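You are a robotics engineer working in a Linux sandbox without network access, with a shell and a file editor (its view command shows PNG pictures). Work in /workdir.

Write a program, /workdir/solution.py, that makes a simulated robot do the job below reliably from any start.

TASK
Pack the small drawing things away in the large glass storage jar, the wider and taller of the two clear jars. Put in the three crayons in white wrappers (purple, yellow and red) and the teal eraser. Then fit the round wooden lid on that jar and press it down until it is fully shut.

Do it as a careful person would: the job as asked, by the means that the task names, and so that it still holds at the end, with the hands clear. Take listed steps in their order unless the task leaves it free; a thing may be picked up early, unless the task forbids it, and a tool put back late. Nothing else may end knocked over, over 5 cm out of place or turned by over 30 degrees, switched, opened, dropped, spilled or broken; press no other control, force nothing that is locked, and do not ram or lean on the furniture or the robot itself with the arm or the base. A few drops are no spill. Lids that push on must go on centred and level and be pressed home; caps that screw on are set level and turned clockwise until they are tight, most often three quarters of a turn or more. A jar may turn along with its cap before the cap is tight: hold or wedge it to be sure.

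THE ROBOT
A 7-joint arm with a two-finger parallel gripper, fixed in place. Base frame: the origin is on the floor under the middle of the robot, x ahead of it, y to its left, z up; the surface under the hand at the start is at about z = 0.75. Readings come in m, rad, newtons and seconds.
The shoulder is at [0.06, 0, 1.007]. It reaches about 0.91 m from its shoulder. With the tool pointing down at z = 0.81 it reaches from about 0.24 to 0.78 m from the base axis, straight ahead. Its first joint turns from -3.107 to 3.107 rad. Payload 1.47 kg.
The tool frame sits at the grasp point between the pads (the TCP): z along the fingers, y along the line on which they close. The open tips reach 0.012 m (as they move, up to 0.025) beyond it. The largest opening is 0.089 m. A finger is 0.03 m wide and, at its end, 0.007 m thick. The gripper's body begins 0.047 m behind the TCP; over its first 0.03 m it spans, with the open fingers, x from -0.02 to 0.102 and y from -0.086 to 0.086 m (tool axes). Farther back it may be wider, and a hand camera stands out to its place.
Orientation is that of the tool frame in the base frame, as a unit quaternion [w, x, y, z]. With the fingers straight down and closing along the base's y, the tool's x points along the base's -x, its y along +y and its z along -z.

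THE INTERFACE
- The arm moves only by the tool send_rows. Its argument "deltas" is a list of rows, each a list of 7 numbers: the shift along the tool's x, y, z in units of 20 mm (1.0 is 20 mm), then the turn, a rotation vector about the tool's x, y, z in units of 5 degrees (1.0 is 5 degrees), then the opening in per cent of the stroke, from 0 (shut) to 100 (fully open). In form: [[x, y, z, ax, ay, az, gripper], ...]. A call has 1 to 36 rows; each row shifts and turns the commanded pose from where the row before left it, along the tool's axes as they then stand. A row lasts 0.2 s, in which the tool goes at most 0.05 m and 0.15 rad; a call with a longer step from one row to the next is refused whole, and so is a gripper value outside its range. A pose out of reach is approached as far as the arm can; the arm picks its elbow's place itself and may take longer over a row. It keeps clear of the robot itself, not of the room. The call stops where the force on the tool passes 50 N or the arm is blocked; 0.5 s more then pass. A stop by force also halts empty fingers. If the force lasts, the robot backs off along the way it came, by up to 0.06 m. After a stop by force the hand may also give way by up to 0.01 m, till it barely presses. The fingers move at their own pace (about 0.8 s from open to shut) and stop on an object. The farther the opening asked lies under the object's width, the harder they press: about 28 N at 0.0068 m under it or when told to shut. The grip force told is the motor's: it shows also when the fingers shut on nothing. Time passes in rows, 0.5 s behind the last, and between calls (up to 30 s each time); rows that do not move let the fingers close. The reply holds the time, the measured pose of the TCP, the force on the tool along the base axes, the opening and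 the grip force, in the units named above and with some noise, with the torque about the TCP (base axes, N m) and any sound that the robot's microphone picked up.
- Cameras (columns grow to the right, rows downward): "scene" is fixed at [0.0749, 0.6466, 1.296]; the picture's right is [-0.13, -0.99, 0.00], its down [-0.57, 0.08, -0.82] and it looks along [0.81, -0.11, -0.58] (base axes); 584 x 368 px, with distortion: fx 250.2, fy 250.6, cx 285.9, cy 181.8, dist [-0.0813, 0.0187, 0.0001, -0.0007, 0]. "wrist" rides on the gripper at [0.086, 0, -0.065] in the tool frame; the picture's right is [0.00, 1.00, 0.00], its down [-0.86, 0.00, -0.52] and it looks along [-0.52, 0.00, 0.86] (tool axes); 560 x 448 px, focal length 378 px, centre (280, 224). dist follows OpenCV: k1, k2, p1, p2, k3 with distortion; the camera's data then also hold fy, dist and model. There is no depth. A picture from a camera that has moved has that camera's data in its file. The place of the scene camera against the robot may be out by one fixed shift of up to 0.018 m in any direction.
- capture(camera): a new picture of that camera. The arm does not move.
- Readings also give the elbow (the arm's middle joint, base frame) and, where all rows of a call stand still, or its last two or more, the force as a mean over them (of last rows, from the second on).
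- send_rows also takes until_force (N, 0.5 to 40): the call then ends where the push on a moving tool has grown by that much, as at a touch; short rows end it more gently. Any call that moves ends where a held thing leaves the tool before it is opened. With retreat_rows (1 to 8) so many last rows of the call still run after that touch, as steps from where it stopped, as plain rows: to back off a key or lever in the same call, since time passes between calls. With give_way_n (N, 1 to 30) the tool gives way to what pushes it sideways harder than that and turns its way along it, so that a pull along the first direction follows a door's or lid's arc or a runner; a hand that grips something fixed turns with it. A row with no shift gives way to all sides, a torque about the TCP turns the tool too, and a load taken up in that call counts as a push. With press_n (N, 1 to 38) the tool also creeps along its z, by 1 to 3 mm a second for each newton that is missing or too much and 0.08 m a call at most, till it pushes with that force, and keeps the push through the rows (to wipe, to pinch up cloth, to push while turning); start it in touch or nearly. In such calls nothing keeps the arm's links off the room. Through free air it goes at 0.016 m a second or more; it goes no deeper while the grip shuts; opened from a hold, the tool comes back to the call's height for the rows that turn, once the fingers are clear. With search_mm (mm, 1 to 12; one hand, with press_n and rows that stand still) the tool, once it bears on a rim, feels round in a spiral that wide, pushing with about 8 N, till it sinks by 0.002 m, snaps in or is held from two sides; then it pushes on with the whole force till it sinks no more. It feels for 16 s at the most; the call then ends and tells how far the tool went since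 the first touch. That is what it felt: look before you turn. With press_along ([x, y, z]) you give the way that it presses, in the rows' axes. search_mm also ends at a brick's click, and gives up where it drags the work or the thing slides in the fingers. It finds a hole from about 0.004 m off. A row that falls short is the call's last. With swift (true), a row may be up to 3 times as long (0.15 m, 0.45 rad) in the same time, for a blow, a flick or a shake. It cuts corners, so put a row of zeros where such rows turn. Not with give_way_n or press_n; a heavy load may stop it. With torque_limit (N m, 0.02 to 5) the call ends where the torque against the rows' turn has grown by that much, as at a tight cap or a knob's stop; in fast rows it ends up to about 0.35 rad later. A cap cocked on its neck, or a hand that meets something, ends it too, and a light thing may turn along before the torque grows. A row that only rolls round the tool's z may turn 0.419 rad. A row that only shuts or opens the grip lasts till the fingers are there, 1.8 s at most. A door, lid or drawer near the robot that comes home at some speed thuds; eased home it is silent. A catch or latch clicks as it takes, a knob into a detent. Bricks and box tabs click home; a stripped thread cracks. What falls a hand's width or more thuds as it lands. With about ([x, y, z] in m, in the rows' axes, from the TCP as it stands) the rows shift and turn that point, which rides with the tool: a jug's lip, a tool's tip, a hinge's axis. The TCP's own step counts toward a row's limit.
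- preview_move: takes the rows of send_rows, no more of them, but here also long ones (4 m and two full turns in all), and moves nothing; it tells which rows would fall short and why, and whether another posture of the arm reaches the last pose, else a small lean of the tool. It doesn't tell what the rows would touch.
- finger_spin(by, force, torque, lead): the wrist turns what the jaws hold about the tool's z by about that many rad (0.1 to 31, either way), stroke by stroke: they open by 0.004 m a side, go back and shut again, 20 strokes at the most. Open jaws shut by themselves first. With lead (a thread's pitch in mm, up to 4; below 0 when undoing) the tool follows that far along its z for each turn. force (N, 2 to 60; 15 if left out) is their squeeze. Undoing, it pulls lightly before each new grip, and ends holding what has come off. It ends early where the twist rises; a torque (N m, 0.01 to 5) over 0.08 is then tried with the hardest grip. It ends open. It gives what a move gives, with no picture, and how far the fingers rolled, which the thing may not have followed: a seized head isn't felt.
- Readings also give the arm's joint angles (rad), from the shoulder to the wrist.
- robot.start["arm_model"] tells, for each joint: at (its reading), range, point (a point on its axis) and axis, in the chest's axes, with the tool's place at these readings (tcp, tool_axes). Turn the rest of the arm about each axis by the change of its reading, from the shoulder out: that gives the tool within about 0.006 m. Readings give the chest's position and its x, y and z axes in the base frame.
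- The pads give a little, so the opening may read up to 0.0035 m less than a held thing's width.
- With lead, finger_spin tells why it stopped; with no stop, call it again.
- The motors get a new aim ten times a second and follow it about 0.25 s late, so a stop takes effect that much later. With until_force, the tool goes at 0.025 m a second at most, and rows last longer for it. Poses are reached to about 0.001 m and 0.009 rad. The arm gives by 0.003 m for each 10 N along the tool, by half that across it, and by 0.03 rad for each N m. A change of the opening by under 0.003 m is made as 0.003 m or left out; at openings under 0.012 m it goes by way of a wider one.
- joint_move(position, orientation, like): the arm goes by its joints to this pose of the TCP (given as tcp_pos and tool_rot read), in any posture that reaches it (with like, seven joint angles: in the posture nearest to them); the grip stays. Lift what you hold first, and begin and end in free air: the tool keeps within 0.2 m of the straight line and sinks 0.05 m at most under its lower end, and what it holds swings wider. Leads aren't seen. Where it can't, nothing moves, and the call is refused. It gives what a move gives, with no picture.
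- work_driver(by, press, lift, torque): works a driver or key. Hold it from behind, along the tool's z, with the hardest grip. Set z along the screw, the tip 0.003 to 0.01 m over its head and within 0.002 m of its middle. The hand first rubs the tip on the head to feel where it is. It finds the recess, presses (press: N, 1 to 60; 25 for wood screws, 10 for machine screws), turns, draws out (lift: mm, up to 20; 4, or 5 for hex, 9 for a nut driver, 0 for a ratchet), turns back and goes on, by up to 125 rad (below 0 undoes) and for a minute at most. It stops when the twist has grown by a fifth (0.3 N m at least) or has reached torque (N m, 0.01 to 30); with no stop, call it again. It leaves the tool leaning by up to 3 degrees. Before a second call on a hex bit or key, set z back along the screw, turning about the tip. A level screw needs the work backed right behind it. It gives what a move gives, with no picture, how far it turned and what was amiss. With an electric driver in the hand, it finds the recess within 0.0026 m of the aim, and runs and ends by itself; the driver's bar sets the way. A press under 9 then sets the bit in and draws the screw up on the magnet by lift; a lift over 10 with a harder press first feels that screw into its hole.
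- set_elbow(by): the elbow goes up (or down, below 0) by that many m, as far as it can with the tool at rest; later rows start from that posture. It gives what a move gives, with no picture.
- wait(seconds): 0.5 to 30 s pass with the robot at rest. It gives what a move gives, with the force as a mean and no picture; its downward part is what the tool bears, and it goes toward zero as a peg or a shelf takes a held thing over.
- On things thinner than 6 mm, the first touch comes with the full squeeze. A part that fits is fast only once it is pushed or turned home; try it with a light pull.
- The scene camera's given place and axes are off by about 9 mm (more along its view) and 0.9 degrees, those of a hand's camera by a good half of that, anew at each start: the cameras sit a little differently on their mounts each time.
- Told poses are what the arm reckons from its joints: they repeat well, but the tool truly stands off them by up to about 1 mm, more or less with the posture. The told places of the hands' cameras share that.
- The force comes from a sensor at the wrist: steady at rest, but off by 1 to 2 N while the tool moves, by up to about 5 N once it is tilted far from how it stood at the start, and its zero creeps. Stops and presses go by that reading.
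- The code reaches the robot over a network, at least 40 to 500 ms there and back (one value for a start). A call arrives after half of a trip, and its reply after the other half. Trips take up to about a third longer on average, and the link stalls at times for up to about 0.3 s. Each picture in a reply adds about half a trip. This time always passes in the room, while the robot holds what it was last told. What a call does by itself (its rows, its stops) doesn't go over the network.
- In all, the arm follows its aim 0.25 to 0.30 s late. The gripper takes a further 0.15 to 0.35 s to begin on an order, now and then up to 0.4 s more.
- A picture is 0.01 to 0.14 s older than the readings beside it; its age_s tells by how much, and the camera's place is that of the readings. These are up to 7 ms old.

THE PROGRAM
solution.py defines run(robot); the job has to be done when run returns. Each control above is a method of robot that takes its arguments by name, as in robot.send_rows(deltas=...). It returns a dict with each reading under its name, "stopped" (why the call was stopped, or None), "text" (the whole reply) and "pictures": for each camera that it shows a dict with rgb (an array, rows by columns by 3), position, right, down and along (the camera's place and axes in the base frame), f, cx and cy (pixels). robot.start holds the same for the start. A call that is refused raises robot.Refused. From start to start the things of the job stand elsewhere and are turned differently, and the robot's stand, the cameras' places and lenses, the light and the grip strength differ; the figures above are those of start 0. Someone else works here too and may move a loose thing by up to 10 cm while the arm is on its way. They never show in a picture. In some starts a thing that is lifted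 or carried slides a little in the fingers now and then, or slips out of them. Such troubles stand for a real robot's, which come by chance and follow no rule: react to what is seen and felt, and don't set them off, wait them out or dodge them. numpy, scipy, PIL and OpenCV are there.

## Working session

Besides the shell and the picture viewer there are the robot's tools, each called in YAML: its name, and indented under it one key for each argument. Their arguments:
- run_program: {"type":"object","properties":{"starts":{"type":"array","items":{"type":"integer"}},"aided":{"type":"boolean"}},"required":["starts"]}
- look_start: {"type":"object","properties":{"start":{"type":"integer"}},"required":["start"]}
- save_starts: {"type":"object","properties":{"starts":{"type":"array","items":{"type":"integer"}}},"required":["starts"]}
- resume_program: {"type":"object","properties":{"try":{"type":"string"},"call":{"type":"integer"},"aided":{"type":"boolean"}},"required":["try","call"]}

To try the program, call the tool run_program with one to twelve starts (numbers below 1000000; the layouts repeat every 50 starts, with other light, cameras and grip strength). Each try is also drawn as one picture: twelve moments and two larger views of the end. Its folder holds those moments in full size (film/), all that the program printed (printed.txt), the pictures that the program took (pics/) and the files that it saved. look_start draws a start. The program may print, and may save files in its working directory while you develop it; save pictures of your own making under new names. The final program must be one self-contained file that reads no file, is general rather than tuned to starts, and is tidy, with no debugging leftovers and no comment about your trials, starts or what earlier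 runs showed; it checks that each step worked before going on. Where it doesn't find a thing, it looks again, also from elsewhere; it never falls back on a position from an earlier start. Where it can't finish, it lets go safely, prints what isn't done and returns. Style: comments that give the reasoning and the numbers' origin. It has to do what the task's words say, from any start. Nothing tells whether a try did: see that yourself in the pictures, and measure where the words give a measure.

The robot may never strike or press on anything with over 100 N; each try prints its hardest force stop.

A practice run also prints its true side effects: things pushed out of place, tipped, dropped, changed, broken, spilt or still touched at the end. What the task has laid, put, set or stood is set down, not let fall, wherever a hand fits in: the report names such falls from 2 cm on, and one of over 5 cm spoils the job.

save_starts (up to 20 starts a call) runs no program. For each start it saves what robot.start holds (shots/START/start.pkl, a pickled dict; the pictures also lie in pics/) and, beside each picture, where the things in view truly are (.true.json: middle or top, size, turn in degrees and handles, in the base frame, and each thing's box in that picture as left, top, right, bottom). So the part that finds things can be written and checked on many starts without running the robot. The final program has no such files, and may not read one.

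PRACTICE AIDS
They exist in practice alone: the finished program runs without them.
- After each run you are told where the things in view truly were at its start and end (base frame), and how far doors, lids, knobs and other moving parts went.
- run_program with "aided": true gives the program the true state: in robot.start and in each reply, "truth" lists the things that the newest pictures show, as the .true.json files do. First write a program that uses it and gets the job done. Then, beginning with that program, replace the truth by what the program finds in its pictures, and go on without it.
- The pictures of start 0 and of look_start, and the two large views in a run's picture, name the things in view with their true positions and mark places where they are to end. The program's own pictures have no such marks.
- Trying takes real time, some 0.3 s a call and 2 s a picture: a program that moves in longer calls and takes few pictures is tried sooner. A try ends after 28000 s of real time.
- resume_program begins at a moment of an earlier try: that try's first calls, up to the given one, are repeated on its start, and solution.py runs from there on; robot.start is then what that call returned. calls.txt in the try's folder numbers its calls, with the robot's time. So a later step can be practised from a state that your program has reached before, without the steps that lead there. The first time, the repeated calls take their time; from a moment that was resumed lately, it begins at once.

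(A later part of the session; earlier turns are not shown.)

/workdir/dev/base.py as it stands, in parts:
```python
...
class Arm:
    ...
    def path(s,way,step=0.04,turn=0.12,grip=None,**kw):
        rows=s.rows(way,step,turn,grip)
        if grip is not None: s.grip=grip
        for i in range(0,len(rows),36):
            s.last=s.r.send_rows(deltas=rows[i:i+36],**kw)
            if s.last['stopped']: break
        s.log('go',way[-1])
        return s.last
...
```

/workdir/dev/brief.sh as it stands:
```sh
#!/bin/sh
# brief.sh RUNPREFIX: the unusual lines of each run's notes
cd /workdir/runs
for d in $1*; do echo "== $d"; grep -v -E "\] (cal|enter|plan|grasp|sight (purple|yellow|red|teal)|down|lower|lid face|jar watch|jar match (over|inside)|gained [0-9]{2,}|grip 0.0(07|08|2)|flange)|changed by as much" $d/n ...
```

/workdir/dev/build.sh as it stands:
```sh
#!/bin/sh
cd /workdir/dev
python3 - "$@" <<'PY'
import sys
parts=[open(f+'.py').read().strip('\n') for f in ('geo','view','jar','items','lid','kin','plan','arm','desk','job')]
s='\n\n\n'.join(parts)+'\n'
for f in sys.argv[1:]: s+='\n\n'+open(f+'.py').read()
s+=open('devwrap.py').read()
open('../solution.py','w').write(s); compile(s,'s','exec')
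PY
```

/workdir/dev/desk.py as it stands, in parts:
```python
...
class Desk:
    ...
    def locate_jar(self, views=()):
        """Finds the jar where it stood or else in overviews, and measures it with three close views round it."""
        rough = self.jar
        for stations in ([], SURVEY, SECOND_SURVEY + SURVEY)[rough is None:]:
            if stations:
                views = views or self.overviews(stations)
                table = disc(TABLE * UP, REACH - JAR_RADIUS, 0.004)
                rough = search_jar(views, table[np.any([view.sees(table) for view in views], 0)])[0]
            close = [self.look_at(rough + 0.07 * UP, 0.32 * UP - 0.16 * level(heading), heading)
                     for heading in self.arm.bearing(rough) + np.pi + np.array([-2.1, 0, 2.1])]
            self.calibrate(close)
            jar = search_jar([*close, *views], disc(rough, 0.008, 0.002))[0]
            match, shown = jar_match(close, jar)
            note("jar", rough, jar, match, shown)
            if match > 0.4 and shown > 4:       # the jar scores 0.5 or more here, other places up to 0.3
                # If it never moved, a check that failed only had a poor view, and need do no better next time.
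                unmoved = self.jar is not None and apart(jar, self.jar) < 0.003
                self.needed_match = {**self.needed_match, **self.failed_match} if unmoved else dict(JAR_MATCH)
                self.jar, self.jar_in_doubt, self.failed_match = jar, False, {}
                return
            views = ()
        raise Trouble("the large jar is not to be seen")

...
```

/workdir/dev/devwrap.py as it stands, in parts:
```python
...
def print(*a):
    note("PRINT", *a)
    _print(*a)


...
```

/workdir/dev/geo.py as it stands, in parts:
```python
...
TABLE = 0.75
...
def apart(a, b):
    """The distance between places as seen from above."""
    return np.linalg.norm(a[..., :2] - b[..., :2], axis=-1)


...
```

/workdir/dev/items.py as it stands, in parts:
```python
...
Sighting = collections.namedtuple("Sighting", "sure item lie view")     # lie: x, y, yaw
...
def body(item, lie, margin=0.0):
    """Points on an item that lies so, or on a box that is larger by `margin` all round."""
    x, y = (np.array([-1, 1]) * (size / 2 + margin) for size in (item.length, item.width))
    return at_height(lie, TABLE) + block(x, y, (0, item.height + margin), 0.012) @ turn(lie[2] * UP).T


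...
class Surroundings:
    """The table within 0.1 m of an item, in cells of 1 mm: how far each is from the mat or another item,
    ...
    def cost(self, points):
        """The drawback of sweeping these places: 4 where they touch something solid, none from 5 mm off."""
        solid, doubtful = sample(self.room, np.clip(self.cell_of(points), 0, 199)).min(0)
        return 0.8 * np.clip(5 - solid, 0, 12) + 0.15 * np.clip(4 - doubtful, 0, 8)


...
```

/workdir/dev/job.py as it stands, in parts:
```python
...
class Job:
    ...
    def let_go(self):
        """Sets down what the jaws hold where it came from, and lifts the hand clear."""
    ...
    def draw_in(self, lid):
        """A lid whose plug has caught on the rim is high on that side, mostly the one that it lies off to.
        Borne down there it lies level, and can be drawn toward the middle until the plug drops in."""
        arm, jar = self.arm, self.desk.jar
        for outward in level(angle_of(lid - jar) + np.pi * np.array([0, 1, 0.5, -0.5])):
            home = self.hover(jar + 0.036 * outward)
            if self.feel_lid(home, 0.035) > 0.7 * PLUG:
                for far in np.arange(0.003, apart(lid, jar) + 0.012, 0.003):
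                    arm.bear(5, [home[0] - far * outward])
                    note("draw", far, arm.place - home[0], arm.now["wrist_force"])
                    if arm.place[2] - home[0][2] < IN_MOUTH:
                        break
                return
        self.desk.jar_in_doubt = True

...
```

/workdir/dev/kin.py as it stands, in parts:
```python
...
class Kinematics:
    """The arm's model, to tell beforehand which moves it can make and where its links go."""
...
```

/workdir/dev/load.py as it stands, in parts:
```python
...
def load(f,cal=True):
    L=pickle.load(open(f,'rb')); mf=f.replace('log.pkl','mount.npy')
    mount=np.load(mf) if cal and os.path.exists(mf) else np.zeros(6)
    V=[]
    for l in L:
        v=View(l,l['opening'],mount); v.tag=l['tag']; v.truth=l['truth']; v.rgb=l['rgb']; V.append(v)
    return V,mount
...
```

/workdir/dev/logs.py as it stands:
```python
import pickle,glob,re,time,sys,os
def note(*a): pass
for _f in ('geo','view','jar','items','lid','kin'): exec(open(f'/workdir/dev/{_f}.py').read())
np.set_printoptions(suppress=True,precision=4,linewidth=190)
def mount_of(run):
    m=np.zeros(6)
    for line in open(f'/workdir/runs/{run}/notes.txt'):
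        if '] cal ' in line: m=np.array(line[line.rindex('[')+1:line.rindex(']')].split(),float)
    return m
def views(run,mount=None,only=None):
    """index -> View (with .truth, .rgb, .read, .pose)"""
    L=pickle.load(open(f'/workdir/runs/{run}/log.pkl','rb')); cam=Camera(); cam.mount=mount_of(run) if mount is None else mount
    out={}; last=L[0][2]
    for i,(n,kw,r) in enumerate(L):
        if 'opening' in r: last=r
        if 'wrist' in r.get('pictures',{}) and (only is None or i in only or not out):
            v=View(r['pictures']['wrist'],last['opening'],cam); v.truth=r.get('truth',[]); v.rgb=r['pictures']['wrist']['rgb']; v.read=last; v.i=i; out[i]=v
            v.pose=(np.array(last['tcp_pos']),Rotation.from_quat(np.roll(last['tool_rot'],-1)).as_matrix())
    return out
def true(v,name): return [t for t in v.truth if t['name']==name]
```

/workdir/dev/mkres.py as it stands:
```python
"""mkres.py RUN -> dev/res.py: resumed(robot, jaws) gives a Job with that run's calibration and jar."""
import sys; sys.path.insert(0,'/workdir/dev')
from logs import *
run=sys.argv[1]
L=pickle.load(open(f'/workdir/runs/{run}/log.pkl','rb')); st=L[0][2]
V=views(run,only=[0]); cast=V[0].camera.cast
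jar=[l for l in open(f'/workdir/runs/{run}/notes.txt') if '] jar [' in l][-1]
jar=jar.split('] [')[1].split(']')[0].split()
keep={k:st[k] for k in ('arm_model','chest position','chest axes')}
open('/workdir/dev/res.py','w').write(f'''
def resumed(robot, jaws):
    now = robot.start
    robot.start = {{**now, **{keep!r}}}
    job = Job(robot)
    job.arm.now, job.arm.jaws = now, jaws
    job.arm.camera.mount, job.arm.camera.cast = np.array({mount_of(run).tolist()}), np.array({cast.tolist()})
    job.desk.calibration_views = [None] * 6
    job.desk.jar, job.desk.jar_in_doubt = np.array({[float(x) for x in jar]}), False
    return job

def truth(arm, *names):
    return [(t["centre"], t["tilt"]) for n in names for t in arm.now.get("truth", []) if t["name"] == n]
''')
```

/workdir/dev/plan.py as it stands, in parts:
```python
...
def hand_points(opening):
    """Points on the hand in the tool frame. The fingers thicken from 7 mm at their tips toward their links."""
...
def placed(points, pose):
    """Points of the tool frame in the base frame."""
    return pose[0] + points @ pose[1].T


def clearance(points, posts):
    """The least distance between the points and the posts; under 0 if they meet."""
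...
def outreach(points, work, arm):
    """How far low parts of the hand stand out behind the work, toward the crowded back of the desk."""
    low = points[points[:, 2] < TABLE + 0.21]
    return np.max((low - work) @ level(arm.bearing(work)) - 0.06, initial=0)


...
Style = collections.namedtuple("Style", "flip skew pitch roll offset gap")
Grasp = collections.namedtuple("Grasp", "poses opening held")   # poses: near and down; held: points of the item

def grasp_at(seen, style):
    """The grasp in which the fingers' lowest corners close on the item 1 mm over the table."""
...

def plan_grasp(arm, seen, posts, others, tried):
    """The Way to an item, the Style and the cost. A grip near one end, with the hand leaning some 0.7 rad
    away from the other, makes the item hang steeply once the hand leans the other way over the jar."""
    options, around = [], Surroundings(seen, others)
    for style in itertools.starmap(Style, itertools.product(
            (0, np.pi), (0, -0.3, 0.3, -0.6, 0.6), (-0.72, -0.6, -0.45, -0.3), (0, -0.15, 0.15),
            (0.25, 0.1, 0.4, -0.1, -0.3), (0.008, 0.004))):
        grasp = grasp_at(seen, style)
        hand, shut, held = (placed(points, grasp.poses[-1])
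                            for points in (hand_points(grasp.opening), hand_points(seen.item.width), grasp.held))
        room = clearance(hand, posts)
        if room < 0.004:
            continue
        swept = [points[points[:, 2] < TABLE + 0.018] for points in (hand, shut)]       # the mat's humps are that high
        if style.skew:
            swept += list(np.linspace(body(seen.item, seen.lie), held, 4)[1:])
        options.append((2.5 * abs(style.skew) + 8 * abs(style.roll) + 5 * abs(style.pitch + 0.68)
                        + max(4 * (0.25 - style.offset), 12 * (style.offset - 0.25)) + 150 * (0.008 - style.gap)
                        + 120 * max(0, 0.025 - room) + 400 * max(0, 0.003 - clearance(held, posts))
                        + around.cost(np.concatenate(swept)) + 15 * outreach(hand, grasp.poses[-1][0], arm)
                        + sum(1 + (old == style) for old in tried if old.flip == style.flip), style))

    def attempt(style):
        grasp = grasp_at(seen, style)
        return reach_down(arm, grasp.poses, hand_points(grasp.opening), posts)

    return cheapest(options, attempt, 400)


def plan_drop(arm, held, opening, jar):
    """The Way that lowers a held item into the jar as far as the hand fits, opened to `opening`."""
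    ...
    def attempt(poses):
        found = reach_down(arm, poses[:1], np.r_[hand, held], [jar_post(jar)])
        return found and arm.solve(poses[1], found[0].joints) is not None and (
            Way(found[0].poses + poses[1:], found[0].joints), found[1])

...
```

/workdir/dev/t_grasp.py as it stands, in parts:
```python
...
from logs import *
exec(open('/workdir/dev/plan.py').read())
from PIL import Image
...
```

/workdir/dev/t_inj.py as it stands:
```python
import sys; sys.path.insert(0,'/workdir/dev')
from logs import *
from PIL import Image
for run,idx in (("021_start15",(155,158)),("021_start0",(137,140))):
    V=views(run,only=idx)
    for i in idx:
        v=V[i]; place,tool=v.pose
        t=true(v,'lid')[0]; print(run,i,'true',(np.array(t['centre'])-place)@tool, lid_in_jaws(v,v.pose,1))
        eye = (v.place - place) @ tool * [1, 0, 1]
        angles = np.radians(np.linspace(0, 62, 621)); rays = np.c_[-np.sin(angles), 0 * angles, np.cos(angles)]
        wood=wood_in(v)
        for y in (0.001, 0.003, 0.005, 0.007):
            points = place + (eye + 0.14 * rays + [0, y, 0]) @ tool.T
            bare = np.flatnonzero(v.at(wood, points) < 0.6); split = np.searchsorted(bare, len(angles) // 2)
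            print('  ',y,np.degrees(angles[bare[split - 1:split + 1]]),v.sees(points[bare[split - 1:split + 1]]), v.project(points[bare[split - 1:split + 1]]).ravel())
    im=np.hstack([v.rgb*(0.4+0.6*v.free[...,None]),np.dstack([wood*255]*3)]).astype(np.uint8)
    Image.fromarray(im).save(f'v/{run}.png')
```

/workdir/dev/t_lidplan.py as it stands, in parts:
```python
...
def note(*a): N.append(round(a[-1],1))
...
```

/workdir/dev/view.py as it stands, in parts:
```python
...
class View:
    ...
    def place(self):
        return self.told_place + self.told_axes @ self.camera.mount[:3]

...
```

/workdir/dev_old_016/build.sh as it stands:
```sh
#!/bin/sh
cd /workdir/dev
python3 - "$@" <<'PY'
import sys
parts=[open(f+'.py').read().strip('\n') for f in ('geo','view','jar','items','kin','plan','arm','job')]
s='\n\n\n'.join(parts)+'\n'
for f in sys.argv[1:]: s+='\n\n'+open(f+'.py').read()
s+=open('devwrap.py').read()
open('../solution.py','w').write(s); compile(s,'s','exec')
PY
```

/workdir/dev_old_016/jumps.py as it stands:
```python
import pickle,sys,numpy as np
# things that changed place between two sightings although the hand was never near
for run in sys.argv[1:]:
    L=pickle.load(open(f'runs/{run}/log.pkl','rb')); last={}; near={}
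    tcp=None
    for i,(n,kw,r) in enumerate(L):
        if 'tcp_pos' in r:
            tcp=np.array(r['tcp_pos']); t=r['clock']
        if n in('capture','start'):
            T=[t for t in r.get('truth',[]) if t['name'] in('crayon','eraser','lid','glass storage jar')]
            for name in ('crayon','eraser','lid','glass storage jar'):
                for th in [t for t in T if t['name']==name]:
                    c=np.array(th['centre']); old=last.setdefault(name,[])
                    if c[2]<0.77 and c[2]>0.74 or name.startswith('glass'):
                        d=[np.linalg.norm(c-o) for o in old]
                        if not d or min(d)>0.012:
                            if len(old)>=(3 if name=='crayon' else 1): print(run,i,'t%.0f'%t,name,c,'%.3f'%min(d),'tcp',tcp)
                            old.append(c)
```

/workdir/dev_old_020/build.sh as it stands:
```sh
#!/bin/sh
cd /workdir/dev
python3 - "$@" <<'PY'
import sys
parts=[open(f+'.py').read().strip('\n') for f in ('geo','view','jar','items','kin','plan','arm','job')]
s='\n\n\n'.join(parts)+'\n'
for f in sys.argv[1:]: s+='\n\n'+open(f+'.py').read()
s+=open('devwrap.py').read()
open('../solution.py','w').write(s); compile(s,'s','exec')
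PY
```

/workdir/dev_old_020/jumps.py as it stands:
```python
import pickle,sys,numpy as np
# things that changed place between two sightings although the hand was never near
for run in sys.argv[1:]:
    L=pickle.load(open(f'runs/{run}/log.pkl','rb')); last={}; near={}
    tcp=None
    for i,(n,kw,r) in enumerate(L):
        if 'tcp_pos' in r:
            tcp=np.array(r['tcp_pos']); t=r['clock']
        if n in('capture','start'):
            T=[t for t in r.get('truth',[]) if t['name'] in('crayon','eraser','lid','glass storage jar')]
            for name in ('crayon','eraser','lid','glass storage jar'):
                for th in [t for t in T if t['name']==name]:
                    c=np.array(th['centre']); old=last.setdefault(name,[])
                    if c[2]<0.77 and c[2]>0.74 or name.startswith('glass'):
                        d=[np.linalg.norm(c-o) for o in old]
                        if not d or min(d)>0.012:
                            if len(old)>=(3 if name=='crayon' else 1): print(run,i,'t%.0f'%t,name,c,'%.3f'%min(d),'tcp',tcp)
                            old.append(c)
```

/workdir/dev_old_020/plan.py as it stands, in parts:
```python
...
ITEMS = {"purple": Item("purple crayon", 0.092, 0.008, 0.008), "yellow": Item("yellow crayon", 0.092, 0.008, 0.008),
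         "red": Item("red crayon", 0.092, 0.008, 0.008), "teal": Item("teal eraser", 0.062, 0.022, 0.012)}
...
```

```bash
cd /workdir; python3 - <<'PY'
s=open('dev/plan.py').read()
a=s.index('def plan_grasp'); b=s.index('    def attempt(style):')
s=s[:a]+'''def plan_grasp(arm, seen, posts, others, tried):
    """The Way to an item, the Style and the cost. A grip near one end, with the hand leaning some 0.7 rad
    away from the other, makes the item hang steeply once the hand leans the other way over the jar."""
    options, around = [], Surroundings(seen, others)
    for style in itertools.starmap(Style, itertools.product(
            (0, np.pi), (0, -0.3, 0.3, -0.6, 0.6), (-0.72, -0.6, -0.45, -0.3), (0, -0.15, 0.15), OFFSETS,
            (0.008, 0.004))):
        grasp = grasp_at(seen, style)
        hand, shut, held = (placed(points, grasp.poses[-1])
                            for points in (hand_points(grasp.opening), hand_points(seen.item.width), grasp.held))
        room = clearance(hand, posts)
        if room < 0.004 or (style.offset < 0 and style.pitch > -0.7):       # the latter would not fit in the mouth
            continue
        swept = [points[points[:, 2] < TABLE + 0.018] for points in (hand, shut)]       # the mat's humps are that high
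        if style.skew:
            swept += list(np.linspace(body(seen.item, seen.lie), held, 4)[1:])
        options.append((2.5 * abs(style.skew) + 8 * abs(style.roll) + 5 * abs(style.pitch + 0.68)
                        + OFFSETS[style.offset] + 150 * (0.008 - style.gap)
                        + 120 * max(0, 0.025 - room) + 400 * max(0, 0.003 - clearance(held, posts))
                        + around.cost(np.concatenate(swept)) + 15 * outreach(hand, grasp.poses[-1][0], arm)
                        + sum(1 + (old == style) for old in tried if old.flip == style.flip), style))

'''+s[b:]
s=s.replace('''Grasp = collections.namedtuple("Grasp", "poses opening held")''','''OFFSETS = {0.25: 0, 0.1: 0.6, 0.4: 1.8, -0.1: 2.2, -0.3: 3}     # with their costs: under 0 the item has farther to fall
Grasp = collections.namedtuple("Grasp", "poses opening held")''')
open('dev/plan.py','w').write(s)
PY
cat > /tmp/t.py <<'EOF'
import sys; sys.path.insert(0,'/workdir/dev')
from logs import *
exec(open('/workdir/dev/plan.py').read())
run='023_start19'
L=pickle.load(open(f'/workdir/runs/{run}/log.pkl','rb')); K=Kinematics(L[0][2])
for jar in (np.array([0.404,0.281,0.75]),np.array([0.66,0.44,0.75])):
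  for it in (ITEMS[0],ITEMS[3]):
    bad=[]
    for pitch,roll,off in itertools.product((-0.72,-0.6,-0.45,-0.3),(0,0.15),OFFSETS):
            if off<0 and pitch>-0.7: continue
            g=grasp_at(Sighting(1,it,np.array([0.4,0.4,0.]),None),Style(0,0,pitch,roll,off,0.008))
            try:
                w=plan_drop(K,g.held,it.width+0.012,jar); p=placed(g.held,w.poses[-1])
                if 0.047-apart(p,jar).max()<0.008: bad.append((pitch,roll,off,round(0.047-apart(p,jar).max(),4)))
            except Trouble: bad.append((pitch,roll,off))
    print(it.colour,bad)
EOF
python3 /tmp/t.py;  python3 dev/t_grasp.py 023_start19 103; sed -i 's/wood_in(v)/v.wood()/' dev/t_inj.py; dev/build.sh; python3 dev/mkres.py 023_start2; tail -32 runs/023_start2/notes.txt | cut -c1-170; sed -n 135,155p runs/023_start2/calls.txt | cut -c1-150
```

```text
purple [(-0.3, 0, 0.1, np.float64(0.0066)), (-0.3, 0.15, 0.1, np.float64(0.0063))]
teal []
purple [(-0.45, 0.15, 0.1, np.float64(0.0071)), (-0.3, 0, 0.1, np.float64(0.0073)), (-0.3, 0.15, 0.1, np.float64(0.0074))]
teal []
103 teal 0.79 [ 3.1416  0.     -0.72    0.     -0.3     0.008 ] cost 3.20 t 0.6
[613] jar [0.4723 0.3474 0.75  ] [0.4637 0.3616 0.75  ] 0.297 6.400
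[640] jar [0.4728 0.3473 0.75  ] [0.4707 0.3494 0.75  ] 0.340 6.400
[640] PRINT lid: the large jar is not to be seen; trying again
[643] lid on jar [ 0.0019 -0.0081  0.181 ] 0.806
[658] jar [0.4724 0.347  0.75  ] [0.4991 0.3261 0.75  ] 0.334 6.400
[685] jar [0.4727 0.3474 0.75  ] [0.4921 0.3306 0.75  ] 0.335 6.400
[685] PRINT lid: the large jar is not to be seen; trying again
[688] lid on jar [ 0.0014 -0.0082  0.181 ] 0.819
[703] jar [0.4723 0.3474 0.75  ] [0.4641 0.361  0.75  ] 0.290 6.400
[730] jar [0.4727 0.3472 0.75  ] [0.4701 0.3499 0.75  ] 0.329 6.400
[730] PRINT lid: the large jar is not to be seen; trying again
[733] lid on jar [ 0.0017 -0.0081  0.181 ] 0.792
[748] jar [0.4726 0.3469 0.75  ] [0.4638 0.3614 0.75  ] 0.293 6.400
[775] jar [0.4727 0.347  0.75  ] [0.4707 0.3489 0.75  ] 0.324 6.400
[775] PRINT lid: the large jar is not to be seen; trying again
[778] lid on jar [ 0.0016 -0.0081  0.181 ] 0.792
[793] jar [0.4723 0.3472 0.75  ] [0.4996 0.3259 0.75  ] 0.337 6.400
[820] jar [0.4729 0.3471 0.75  ] [0.4918 0.3308 0.75  ] 0.351 6.400
[820] PRINT lid: the large jar is not to be seen; trying again
[823] lid on jar [ 0.0017 -0.0078  0.181 ] 0.806
[838] jar [0.4724 0.3474 0.75  ] [0.4648 0.3527 0.75  ] 0.304 6.400
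[865] jar [0.4728 0.3471 0.75  ] [0.4638 0.3617 0.75  ] 0.297 6.400
[865] PRINT lid: the large jar is not to be seen; trying again
[868] lid on jar [ 0.0015 -0.008   0.181 ] 0.792
[883] jar [0.4726 0.3472 0.75  ] [0.4992 0.326  0.75  ] 0.351 6.400
[910] jar [0.4727 0.3474 0.75  ] [0.465  0.3528 0.75  ] 0.312 6.400
[910] PRINT lid: the large jar is not to be seen; trying again
[913] lid on jar [ 0.0015 -0.0082  0.181 ] 0.806
[928] jar [0.4725 0.3471 0.75  ] [0.4712 0.3485 0.75  ] 0.294 6.400
[955] jar [0.4728 0.3476 0.75  ] [0.4701 0.3502 0.75  ] 0.333 6.400
[955] PRINT lid: the large jar is not to be seen; trying again
[955] PRINT not done: the jar is not shut
135 226.8 s send_rows
136 226.8 s capture
137 228.1 s send_rows
138 230.7 s send_rows
139 232.0 s send_rows
140 233.2 s send_rows
141 237.5 s send_rows
142 238.8 s send_rows
143 240.8 s send_rows
144 243.0 s send_rows
145 246.8 s joint_move
146 247.5 s send_rows
147 247.6 s capture
148 249.1 s joint_move
149 249.9 s send_rows
150 249.9 s capture
151 252.1 s joint_move
152 253.7 s send_rows
153 253.7 s capture
154 255.2 s joint_move
155 256.0 s send_rows
```

```bash
cd /workdir; sed -i "s/if '\] jar \[' in l\]\[-1\]/if '] jar [' in l][0]/" dev/mkres.py; python3 dev/mkres.py 023_start2; grep "desk.jar," dev/res.py; cat > dev/x6.py <<'EOF'
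def run(robot):
    job = resumed(robot, 0.03)
    job.outside = []
    job.desk.locate_jar()
    job.shut()
    job.let_go()
    note(job.is_shut)
EOF
dev/build.sh res x6
```

```text
    job.desk.jar, job.desk.jar_in_doubt = np.array([0.4724, 0.3474, 0.75]), False
```

resume_program:
  try: "023_start2"
  call: 147
  aided: true

```text
start 2: the program ran to its end; ended at 354 s after 65 calls; force stops 0; side effects: none; picture: runs/024_start2/film.png
truly, at the start (base frame, m): crayon middle [0.344, 0.407, 0.754], turned 63.0 degrees; glass storage jar middle [0.472, 0.346, 0.832], turned 166.0 degrees; crayon middle [0.183, 0.462, 0.754], turned 126.0 degrees; crayon middle [0.288, 0.496, 0.754], turned -3.0 degrees; eraser middle [0.249, 0.581, 0.756], turned 2.0 degrees
truly, at the end (base frame, m): glass storage jar middle [0.473, 0.347, 0.832], turned 167.0 degrees; crayon middle [0.471, 0.347, 0.767], turned -131.0 degrees; crayon middle [0.466, 0.353, 0.768], turned 51.0 degrees; eraser middle [0.489, 0.341, 0.766], turned 54.0 degrees; lid middle [0.473, 0.347, 0.917], turned -179.0 degrees; bamboo slats middle [0.55, 0.622, 0.763], turned to 100.2 degrees (shut 100.0, open 0.0); bamboo slats middle [0.541, 0.632, 0.762], turned to 47.8 degrees (shut 48.0, open 0.0); bamboo slats middle [0.538, 0.635, 0.751], turned to -0.0 degrees (shut 30.0, open 0.0); bamboo slats middle [0.529, 0.643, 0.756], turned to -8.8 degrees (shut -9.0, open 0.0); bamboo slats middle [0.517, 0.655, 0.754], turned to -17.0 degrees (shut -17.0, open 0.0); bamboo brush roll middle [0.513, 0.66, 0.751], turned 135.0 degrees; bamboo slats middle [0.505, 0.667, 0.754], turned to 0.0 degrees (shut 30.0, open 0.0)
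truly, parts that move: wooden paint box lid turns from 0 (shut) to 112 (open) degrees: 112 at the start, 112 to 112 on the way, 112 at the end; bamboo slats turns from 100 (shut) to 0 (open) degrees: 100.2 at the start, 100.2 to 100.2 on the way, 100.2 at the end; bamboo slats turns from 48 (shut) to 0 (open) degrees: 47.8 at the start, 47.8 to 47.8 on the way, 47.8 at the end; bamboo slats turns from -9 (shut) to 0 (open) degrees: -8.8 at the start, -8.8 to -8.8 on the way, -8.8 at the end; bamboo slats turns from 30 (shut) to 0 (open) degrees: -0 at the start, -0 to -0 on the way, -0 at the end; bamboo slats turns from -17 (shut) to 0 (open) degrees: -17 at the start, -17 to -17 on the way, -17 at the end; bamboo slats turns from 30 (shut) to 0 (open) degrees: 0 at the start, 0 to 0 on the way, 0 at the end; bamboo slats turns from -34 (shut) to 0 (open) degrees: -33.7 at the start, -33.7 to -33.7 on the way, -33.7 at the end
```

```bash
cd /workdir; cut -c1-170 runs/024_start2/notes.txt
```

```text
[11] jar [0.4724 0.3474 0.75  ] [0.4733 0.3475 0.75  ] 0.448 8.567
[14] lid on jar [ 0.0006 -0.0082  0.181 ] 0.806
[14] plan plan_press 0.0000
[19]    stopped: stopped in row 27: the force on the tool changed by as much as was asked; the commanded po
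[19] feel [ 0.0004 -0.0005  0.0104] [-0.3, -0.3, 0.9]
[20] draw 0.0030 [-0.0001  0.0038  0.0107] [0.3, -0.8, 5.0]
[21] draw 0.0060 [-0.0006  0.0057  0.0108] [-1.3, -1.8, 5.1]
[22] draw 0.0090 [-0.0012  0.0096  0.0106] [-0.9, -1.2, 3.8]
[23] draw 0.0120 [-0.0002  0.0112  0.0109] [-0.1, -2.0, 4.4]
[24] draw 0.0150 [-0.0016  0.0152  0.0098] [-1.0, -2.3, 5.3]
[25] draw 0.0180 [-0.0007  0.0189  0.0094] [0.7, -0.9, 3.6]
[30] lid on jar [ 0.0014 -0.0015  0.181 ] 1.000
[30] plan plan_press 0.0000
[35] lid face 150 1.0
[37]    stopped: stopped in row 13: the force on the tool changed by as much as was asked; the commanded po
[37] feel [-0.0004  0.0006  0.0076] [0.0, -0.3, 0.7]
[37] plan plan_press 0.0000
[42]    stopped: stopped in row 26: the force on the tool changed by as much as was asked; the commanded po
[42] feel [-0.0001  0.0005  0.0121] [0.0, -0.4, 0.2]
[43] draw 0.0030 [-0.0014  0.0013  0.0101] [0.4, -1.6, 5.7]
[44] draw 0.0060 [-0.0044  0.0053  0.0019] [0.2, -0.9, 5.2]
[49] lid on jar [-0.0005  0.0014  0.181 ] 1.000
[49] plan plan_press 0.0000
[54] lid face 149 1.0
[56]    stopped: stopped in row 19: the force on the tool changed by as much as was asked; the commanded po
[56] feel [0.0004 0.0004 0.0022] [0.0, -0.1, 0.3]
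[60]     heard: snap
[60] press 12 [ 0.0006 -0.0004  0.0009] [-0.0003  0.0006 -0.0013] [-3.1, -0.1, 11.3] True
[61] press 20 [ 0.0009 -0.0004  0.0009] [-0.      0.0006 -0.0013] [-6.1, -1.3, 19.9] True
[65]    stopped: stopped in row 13: the force on the tool changed by as much as was asked; the commanded po
[65] feel [ 0.0001 -0.0003  0.0011] [-0.2, 0.0, 0.3]
[66] True
```

```bash
cd /workdir; python3 - <<'PY'
def sub(f, a, b):
    s=open(f).read(); assert s.count(a)==1, (f,a); open(f,'w').write(s.replace(a,b))
sub('dev/job.py','apart(lid, jar) + 0.012, 0.003)','apart(lid, jar) + 0.015, 0.003)')
sub('dev/desk.py','''            if match > 0.4 and shown > 4:       # the jar scores 0.5 or more here, other places up to 0.3
                # If it never moved, a check that failed only had a poor view, and need do no better next time.
                unmoved = self.jar is not None and apart(jar, self.jar) < 0.003
''','''            # The open jar scores 0.5 or more here, other places up to 0.3. Less will do at its very place.
            unmoved = self.jar is not None and apart(jar, self.jar) < 0.003
            if match > (0.3 if unmoved else 0.4) and shown > 4:
                # If it never moved, a check that failed only had a poor view, and need do no better next time.
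''')
PY
dev/build.sh
```

```text
(no output)
```

run_program:
  starts: [1,2,3,19,21,25]
  aided: true

```text
start 1: the program ran to its end; ended at 304 s after 193 calls; force stops 0; side effects: none; picture: runs/025_start1/film.png
truly, at the start (base frame, m): crayon middle [0.202, 0.555, 0.754], turned -121.0 degrees; glass storage jar middle [0.428, 0.319, 0.832], turned 36.0 degrees; crayon middle [0.429, 0.558, 0.754], turned 92.0 degrees; crayon middle [0.125, 0.699, 0.754], turned -117.0 degrees; eraser middle [0.251, 0.678, 0.756], turned -54.0 degrees
truly, at the end (base frame, m): glass storage jar middle [0.428, 0.319, 0.832], turned 36.0 degrees; crayon middle [0.455, 0.308, 0.788], turned -108.0 degrees; crayon middle [0.432, 0.318, 0.763], turned 67.0 degrees; eraser middle [0.438, 0.303, 0.768], turned -147.0 degrees; lid middle [0.428, 0.319, 0.917], turned -179.0 degrees
truly, parts that move: wooden paint box lid turns from 0 (shut) to 112 (open) degrees: 112 at the start, 112 to 112 on the way, 112 at the end; bamboo slats turns from 100 (shut) to 0 (open) degrees: 100.2 at the start, 100.2 to 100.2 on the way, 100.2 at the end; bamboo slats turns from 58 (shut) to 0 (open) degrees: 57.9 at the start, 57.9 to 57.9 on the way, 57.9 at the end; bamboo slats turns from 48 (shut) to 0 (open) degrees: 47.8 at the start, 47.8 to 47.8 on the way, 47.8 at the end; bamboo slats turns from 30 (shut) to 0 (open) degrees: -0 at the start, -0 to -0 on the way, -0 at the end; bamboo slats turns from -9 (shut) to 0 (open) degrees: -8.8 at the start, -8.8 to -8.8 on the way, -8.8 at the end; bamboo slats turns from 62 (shut) to 0 (open) degrees: 62.3 at the start, 62.3 to 62.3 on the way, 62.3 at the end; bamboo slats turns from 115 (shut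) to 0 (open) degrees: 115.5 at the start, 115.5 to 115.5 on the way, 115.5 at the end
done: all four things are in the jar, and it is shut

start 2: the program ran to its end; ended at 288 s after 179 calls; force stops 0; side effects: none; picture: runs/025_start2/film.png
truly, at the start (base frame, m): crayon middle [0.344, 0.407, 0.754], turned 63.0 degrees; glass storage jar middle [0.472, 0.346, 0.832], turned 166.0 degrees; crayon middle [0.183, 0.462, 0.754], turned 126.0 degrees; crayon middle [0.288, 0.496, 0.754], turned -3.0 degrees; eraser middle [0.249, 0.581, 0.756], turned 2.0 degrees
truly, at the end (base frame, m): crayon middle [0.473, 0.346, 0.759], turned -91.0 degrees; glass storage jar middle [0.472, 0.346, 0.832], turned 167.0 degrees; crayon middle [0.468, 0.349, 0.766], turned 46.0 degrees; eraser middle [0.485, 0.328, 0.77], turned 36.0 degrees; lid middle [0.472, 0.346, 0.917], turned -179.0 degrees; bamboo slats middle [0.55, 0.622, 0.763], turned to 100.2 degrees (shut 100.0, open 0.0); bamboo slats middle [0.541, 0.632, 0.762], turned to 47.8 degrees (shut 48.0, open 0.0); bamboo slats middle [0.538, 0.635, 0.751], turned to -0.0 degrees (shut 30.0, open 0.0); bamboo slats middle [0.529, 0.643, 0.756], turned to -8.8 degrees (shut -9.0, open 0.0); bamboo slats middle [0.517, 0.655, 0.754], turned to -17.0 degrees (shut -17.0, open 0.0); bamboo brush roll middle [0.513, 0.66, 0.751], turned 135.0 degrees; bamboo slats middle [0.505, 0.667, 0.754], turned to 0.0 degrees (shut 30.0, open 0.0)
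truly, parts that move: wooden paint box lid turns from 0 (shut) to 112 (open) degrees: 112 at the start, 112 to 112 on the way, 112 at the end; brass hook turns from 0 (shut) to 80 (open) degrees: 80 at the start, 80 to 80 on the way, 80 at the end; bamboo slats turns from 100 (shut) to 0 (open) degrees: 100.2 at the start, 100.2 to 100.2 on the way, 100.2 at the end; bamboo slats turns from 58 (shut) to 0 (open) degrees: 57.9 at the start, 57.9 to 57.9 on the way, 57.9 at the end; bamboo slats turns from 48 (shut) to 0 (open) degrees: 47.8 at the start, 47.8 to 47.8 on the way, 47.8 at the end; bamboo slats turns from 30 (shut) to 0 (open) degrees: -0 at the start, -0 to -0 on the way, -0 at the end; bamboo slats turns from -9 (shut) to 0 (open) degrees: -8.8 at the start, -8.8 to -8.8 on the way, -8.8 at the end; bamboo slats turns from -17 (shut) to 0 (open) degrees: -17 at the start, -17 to -17 on the way, -17 at the end
done: all four things are in the jar, and it is shut

start 3: the program ran to its end; ended at 305 s after 187 calls; force stops 0; side effects: none; picture: runs/025_start3/film.png
truly, at the start (base frame, m): crayon middle [0.376, 0.441, 0.754], turned 29.0 degrees; glass storage jar middle [0.354, 0.279, 0.832], turned -122.0 degrees; crayon middle [0.237, 0.493, 0.754], turned 122.0 degrees; crayon middle [0.154, 0.648, 0.754], turned -108.0 degrees; eraser middle [0.179, 0.397, 0.756], turned 105.0 degrees; lid middle [0.502, 0.191, 0.763], turned 135.0 degrees
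truly, at the end (base frame, m): crayon middle [0.351, 0.279, 0.759], turned -120.0 degrees; glass storage jar middle [0.354, 0.279, 0.832], turned -121.0 degrees; crayon middle [0.355, 0.277, 0.766], turned 11.0 degrees; crayon middle [0.352, 0.285, 0.768], turned -169.0 degrees; eraser middle [0.368, 0.263, 0.767], turned -136.0 degrees; lid middle [0.354, 0.279, 0.917], turned 173.0 degrees; blue paintbrush middle [0.694, 0.331, 0.852], turned -5.0 degrees; wooden paint box lid middle [0.591, 0.542, 0.837], turned to 112.0 degrees (shut 0.0, open 112.0); green paintbrush middle [0.724, 0.288, 0.851], turned -126.0 degrees; glass jar middle [0.661, 0.442, 0.802], turned 135.0 degrees; yellow paintbrush middle [0.745, 0.334, 0.852], turned 115.0 degrees
truly, parts that move: brass hook turns from 0 (shut) to 80 (open) degrees: 80 at the start, 80 to 80 on the way, 80 at the end; wooden paint box lid turns from 0 (shut) to 112 (open) degrees: 112 at the start, 112 to 112 on the way, 112 at the end; water mist bottle trigger turns from 0 (shut) to 20 (open) degrees: -0 at the start, -0 to -0 on the way, -0 at the end; bamboo slats turns from 100 (shut) to 0 (open) degrees: 100.2 at the start, 100.2 to 100.2 on the way, 100.2 at the end; bamboo slats turns from 58 (shut) to 0 (open) degrees: 57.9 at the start, 57.9 to 57.9 on the way, 57.9 at the end; bamboo slats turns from 48 (shut) to 0 (open) degrees: 47.8 at the start, 47.8 to 47.8 on the way, 47.8 at the end; bamboo slats turns from 30 (shut) to 0 (open) degrees: -0 at the start, -0 to -0 on the way, -0 at the end; bamboo slats turns from -9 (shut) to 0 (open) degrees: -8.8 at the start, -8.8 to -8.8 on the way, -8.8 at the end
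done: all four things are in the jar, and it is shut

start 19: the program ran to its end; ended at 368 s after 206 calls; force stops 0; side effects: none; picture: runs/025_start19/film.png
truly, at the start (base frame, m): crayon middle [0.534, 0.361, 0.754], turned -57.0 degrees; glass storage jar middle [0.404, 0.281, 0.832], turned -27.0 degrees; crayon middle [0.134, 0.559, 0.754], turned 76.0 degrees; crayon middle [0.308, 0.445, 0.754], turned -3.0 degrees; eraser middle [0.301, 0.677, 0.756], turned 119.0 degrees
truly, at the end (base frame, m): crayon middle [0.403, 0.284, 0.759], turned -152.0 degrees; glass storage jar middle [0.405, 0.282, 0.832], turned -27.0 degrees; crayon middle [0.409, 0.276, 0.763], turned -139.0 degrees; crayon middle [0.417, 0.264, 0.802], turned 134.0 degrees; eraser middle [0.388, 0.286, 0.767], turned 75.0 degrees; lid middle [0.405, 0.282, 0.917], turned 171.0 degrees
truly, parts that move: wooden paint box lid turns from 0 (shut) to 112 (open) degrees: 112 at the start, 112 to 112 on the way, 112 at the end; brass hook turns from 0 (shut) to 80 (open) degrees: 80 at the start, 80 to 80 on the way, 80 at the end; bamboo slats turns from 100 (shut) to 0 (open) degrees: 100.2 at the start, 100.2 to 100.2 on the way, 100.2 at the end; bamboo slats turns from 100 (shut) to 0 (open) degrees: 100.2 at the start, 100.2 to 100.2 on the way, 100.2 at the end; bamboo slats turns from 48 (shut) to 0 (open) degrees: 47.8 at the start, 47.8 to 47.8 on the way, 47.8 at the end; bamboo slats turns from 30 (shut) to 0 (open) degrees: -0 at the start, -0 to -0 on the way, -0 at the end; bamboo slats turns from -9 (shut) to 0 (open) degrees: -8.8 at the start, -8.8 to -8.8 on the way, -8.8 at the end; bamboo slats turns from -17 (shut) to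 0 (open) degrees: -17 at the start, -17 to -17 on the way, -17 at the end
done: all four things are in the jar, and it is shut

start 21: the program ran to its end; ended at 350 s after 201 calls; force stops 0; side effects: none; picture: runs/025_start21/film.png
truly, at the start (base frame, m): crayon middle [0.453, 0.267, 0.754], turned -55.0 degrees; glass storage jar middle [0.564, 0.317, 0.832], turned -166.0 degrees; crayon middle [0.366, 0.566, 0.754], turned -129.0 degrees; crayon middle [0.496, 0.429, 0.754], turned 18.0 degrees; eraser middle [0.342, 0.38, 0.756], turned -177.0 degrees
truly, at the end (base frame, m): crayon middle [0.564, 0.314, 0.759], turned -171.0 degrees; glass storage jar middle [0.564, 0.317, 0.832], turned -166.0 degrees; crayon middle [0.56, 0.316, 0.766], turned 113.0 degrees; crayon middle [0.558, 0.328, 0.772], turned 32.0 degrees; eraser middle [0.577, 0.322, 0.774], turned -146.0 degrees; lid middle [0.564, 0.317, 0.917], turned 170.0 degrees; wooden paint box lid middle [0.697, 0.506, 0.837], turned to 112.0 degrees (shut 0.0, open 112.0); glass jar middle [0.767, 0.407, 0.802], turned 135.0 degrees; brush pot middle [0.827, 0.283, 0.805], turned 135.0 degrees; bamboo slats middle [0.585, 0.587, 0.763], turned to 100.2 degrees (shut 100.0, open 0.0); bamboo slats middle [0.588, 0.585, 0.756], turned to 57.9 degrees (shut 58.0, open 0.0); bamboo slats middle [0.576, 0.596, 0.762], turned to 47.8 degrees (shut 48.0, open 0.0); bamboo slats middle [0.573, 0.599, 0.751], turned to -0.0 degrees (shut 30.0, open 0.0); bamboo slats middle [0.565, 0.608, 0.756], turned to -8.8 degrees (shut -9.0, open 0.0); pencil middle [0.629, 0.6, 0.754], turned 142.0 degrees; bamboo slats middle [0.553, 0.62, 0.754], turned to -17.0 degrees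 (shut -17.0, open 0.0)
truly, parts that move: wooden paint box lid turns from 0 (shut) to 112 (open) degrees: 112 at the start, 112 to 112 on the way, 112 at the end; brass hook turns from 0 (shut) to 80 (open) degrees: 80 at the start, 80 to 80 on the way, 80 at the end; bamboo slats turns from 100 (shut) to 0 (open) degrees: 100.2 at the start, 100.2 to 100.2 on the way, 100.2 at the end; bamboo slats turns from 58 (shut) to 0 (open) degrees: 57.9 at the start, 57.9 to 57.9 on the way, 57.9 at the end; bamboo slats turns from 48 (shut) to 0 (open) degrees: 47.8 at the start, 47.8 to 47.8 on the way, 47.8 at the end; bamboo slats turns from 30 (shut) to 0 (open) degrees: -0 at the start, -0 to -0 on the way, -0 at the end; bamboo slats turns from -9 (shut) to 0 (open) degrees: -8.8 at the start, -8.8 to -8.8 on the way, -8.8 at the end; bamboo slats turns from -17 (shut) to 0 (open) degrees: -17 at the start, -17 to -17 on the way, -17 at the end
teal eraser: the fingers missed it; trying again
done: all four things are in the jar, and it is shut

start 25: the program ran to its end; ended at 451 s after 258 calls; force stops 0; side effects: none; picture: runs/025_start25/film.png
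truly, at the start (base frame, m): crayon middle [0.266, 0.503, 0.754], turned 147.0 degrees; glass storage jar middle [0.612, 0.277, 0.832], turned 135.0 degrees; crayon middle [0.385, 0.264, 0.754], turned -117.0 degrees; crayon middle [0.344, 0.423, 0.754], turned 130.0 degrees; eraser middle [0.166, 0.511, 0.756], turned 128.0 degrees
truly, at the end (base frame, m): crayon middle [0.614, 0.279, 0.759], turned 135.0 degrees; glass storage jar middle [0.613, 0.277, 0.832], turned 135.0 degrees; crayon middle [0.608, 0.279, 0.768], turned -110.0 degrees; crayon middle [0.618, 0.269, 0.772], turned -146.0 degrees; eraser middle [0.601, 0.289, 0.773], turned 17.0 degrees; lid middle [0.613, 0.277, 0.917], turned 163.0 degrees; blue paintbrush middle [0.73, 0.295, 0.852], turned -5.0 degrees; green paintbrush middle [0.759, 0.253, 0.851], turned -126.0 degrees; yellow paintbrush middle [0.78, 0.299, 0.852], turned 115.0 degrees; brush pot middle [0.757, 0.283, 0.805], turned 135.0 degrees; glass jar middle [0.697, 0.407, 0.802], turned 135.0 degrees; wooden paint box lid middle [0.627, 0.506, 0.837], turned to 112.0 degrees (shut 0.0, open 112.0); masking tape middle [0.877, 0.17, 0.762], turned 135.0 degrees; terracotta water pot middle [0.803, 0.548, 0.795], turned 135.0 degrees; wooden paint box middle [0.69, 0.585, 0.765], turned 141.0 degrees; bamboo slats middle [0.515, 0.587, 0.763], turned to 100.2 degrees (shut 100.0, open 0.0)
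truly, parts that move: wooden paint box lid turns from 0 (shut) to 112 (open) degrees: 112 at the start, 112 to 112 on the way, 112 at the end; brass hook turns from 0 (shut) to 80 (open) degrees: 80 at the start, 80 to 80 on the way, 80 at the end; bamboo slats turns from 100 (shut) to 0 (open) degrees: 100.2 at the start, 100.2 to 100.2 on the way, 100.2 at the end; bamboo slats turns from 58 (shut) to 0 (open) degrees: 57.9 at the start, 57.9 to 57.9 on the way, 57.9 at the end; bamboo slats turns from 48 (shut) to 0 (open) degrees: 47.8 at the start, 47.8 to 47.8 on the way, 47.8 at the end; bamboo slats turns from 30 (shut) to 0 (open) degrees: 2.3 at the start, 2.3 to 2.3 on the way, 2.3 at the end; bamboo slats turns from 62 (shut) to 0 (open) degrees: 62.3 at the start, 62.3 to 62.3 on the way, 62.3 at the end; bamboo slats turns from 34 (shut) to 0 (open) degrees: 33.7 at the start, 33.7 to 33.7 on the way, 33.7 at the end
purple crayon: the fingers missed it; trying again
purple crayon: it slipped out of the fingers; trying again
yellow crayon: it slipped out of the fingers; trying again
red crayon: it slipped out of the fingers; trying again
done: all four things are in the jar, and it is shut
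```

```bash
cd /workdir; dev/brief.sh 025_start2[15] | head -120; python3 dev/jumps.py 025_start21 025_start25 2>&1 | head
```

```text
== 025_start21
[19] jar [0.5642 0.3171 0.75  ] [0.5642 0.3168 0.75  ] 0.823 9.600
[114] grip 0.0000 22.600 [-0.2, 0.0, 0.4]
[114] PRINT teal eraser: the fingers missed it; trying again
[143] sight lid [0.6084 0.1554 0.775 ] 1.000 (np.float64(0.10580434401147693), np.float64(45.3121931442404))
[143] push [0.6084 0.1554 0.775 ] [-0.0603 -0.061   0.    ] (3.141592653589793, 0.05, 0) [ 0.3282  0.6417 -0.0002  0.8445  0.      1.6553  2.6788]
[159] sight lid [0.5493 0.0949 0.775 ] 1.000 (np.float64(0.021087346499223798), np.float64(45.28996551679137))
[159] pinch [0.    0.    0.054] 55.290 [-0.7624 -0.321   0.1718  2.4858  1.6191  1.5958  2.5439]
[165] at lid [-0.0003 -0.0001 -0.0003] [-0.3, -0.2, 0.4] [-0.627  0.81   0.173  2.269  1.658  1.44   1.63 ]
[169] in jaws [0.0001 0.     0.0546] 1
[172] in jaws [0.0004 0.     0.0542] 1
[172] jar match beside 0.647 1.194
[175] hinge 60.000 [ 0.0002 -0.     -0.002 ] [-0.3, 0.0, 0.6] [-0.314  0.443  0.489  1.953  1.25   1.147  2.442]
[185] lid on jar [-0.0001  0.0025  0.181 ] 1.000
[192] feel [-0.0001 -0.0005  0.0013] [-0.4, -0.2, 1.7]
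[196]     heard: snap
[196] press 12 [ 0.0001 -0.0022 -0.    ] [ 0.0001  0.0008 -0.0013] [-2.7, 1.2, 10.4] True
[197] press 20 [ 0.0003 -0.0022 -0.    ] [ 0.0003  0.0008 -0.0013] [-5.7, -0.3, 20.8] True
[201] feel [-0.0001 -0.0001  0.0001] [-0.2, 0.0, 0.7]
[202] PRINT done: all four things are in the jar, and it is shut
== 025_start25
[19] jar [0.6112 0.2762 0.75  ] [0.6116 0.2764 0.75  ] 0.831 9.475
[30] grip 0.0000 19.600 [1.7, -0.5, 0.8]
[30] PRINT purple crayon: the fingers missed it; trying again
[45]    stopped: stopped in row 7: the held thing left the tool; the commanded pose is now the measured one
[45] PRINT purple crayon: it slipped out of the fingers; trying again
[92]    stopped: stopped in row 6: the held thing left the tool; the commanded pose is now the measured one
[92] PRINT yellow crayon: it slipped out of the fingers; trying again
[139]    stopped: stopped in row 7: the held thing left the tool; the commanded pose is now the measured one
[139] PRINT red crayon: it slipped out of the fingers; trying again
[201] sight lid [0.5369 0.1546 0.775 ] 1.000 (np.float64(0.10574824312313694), np.float64(45.2708324113716))
[201] push [0.5369 0.1546 0.775 ] [ 0.0249 -0.1454  0.    ] (3.141592653589793, 0.03, -0.35) [ 0.4857 -0.1573  0.0083  2.0272 -0.1339  0.9428  1.9561]
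[216] sight lid [0.5589 0.0076 0.775 ] 1.000 (np.float64(0.017090938198705333), np.float64(45.1701298420539))
[216] pinch [0.    0.    0.054] 55.170 [-0.9281 -0.1073  0.1552  2.2796  1.4898  1.7164  2.5316]
[222] at lid [-0.0009 -0.0005  0.0002] [1.2, -0.7, -0.1] [-0.782  0.859  0.15   2.115  1.475  1.473  1.752]
[226] in jaws [-0.0002  0.      0.0562] 1
[229] in jaws [0.0005 0.     0.056 ] 1
[229] jar match beside 0.542 1.122
[231] hinge 60.000 [-0.      0.0008 -0.0015] [1.7, -0.5, 0.2] [-0.372  0.499  0.476  1.876  1.241  1.133  2.463]
[241] lid on jar [0.0004 0.0032 0.181 ] 1.000
[248] feel [0.0004 0.0003 0.0013] [0.1, 0.3, 1.1]
[251] press 12 [ 0.0001 -0.0022  0.0007] [ 0.0001  0.0007 -0.0006] [-3.7, -0.1, 12.5] False
[252]     heard: snap
[252] press 20 [-0.0001 -0.0024  0.0002] [-0.0001  0.0005 -0.0011] [-6.4, -0.9, 20.5] True
[253] press 28 [-0.0001 -0.0024  0.0001] [-0.0001  0.0005 -0.0012] [-7.5, -0.3, 27.3] True
[258] feel [ 0.0004 -0.0006 -0.    ] [-0.1, 0.0, 0.8]
[259] PRINT done: all four things are in the jar, and it is shut
025_start21 202 True ['112 eraser 75mm hand 31mm']
025_start25 259 True ['28 crayon 67mm hand 38mm']
```

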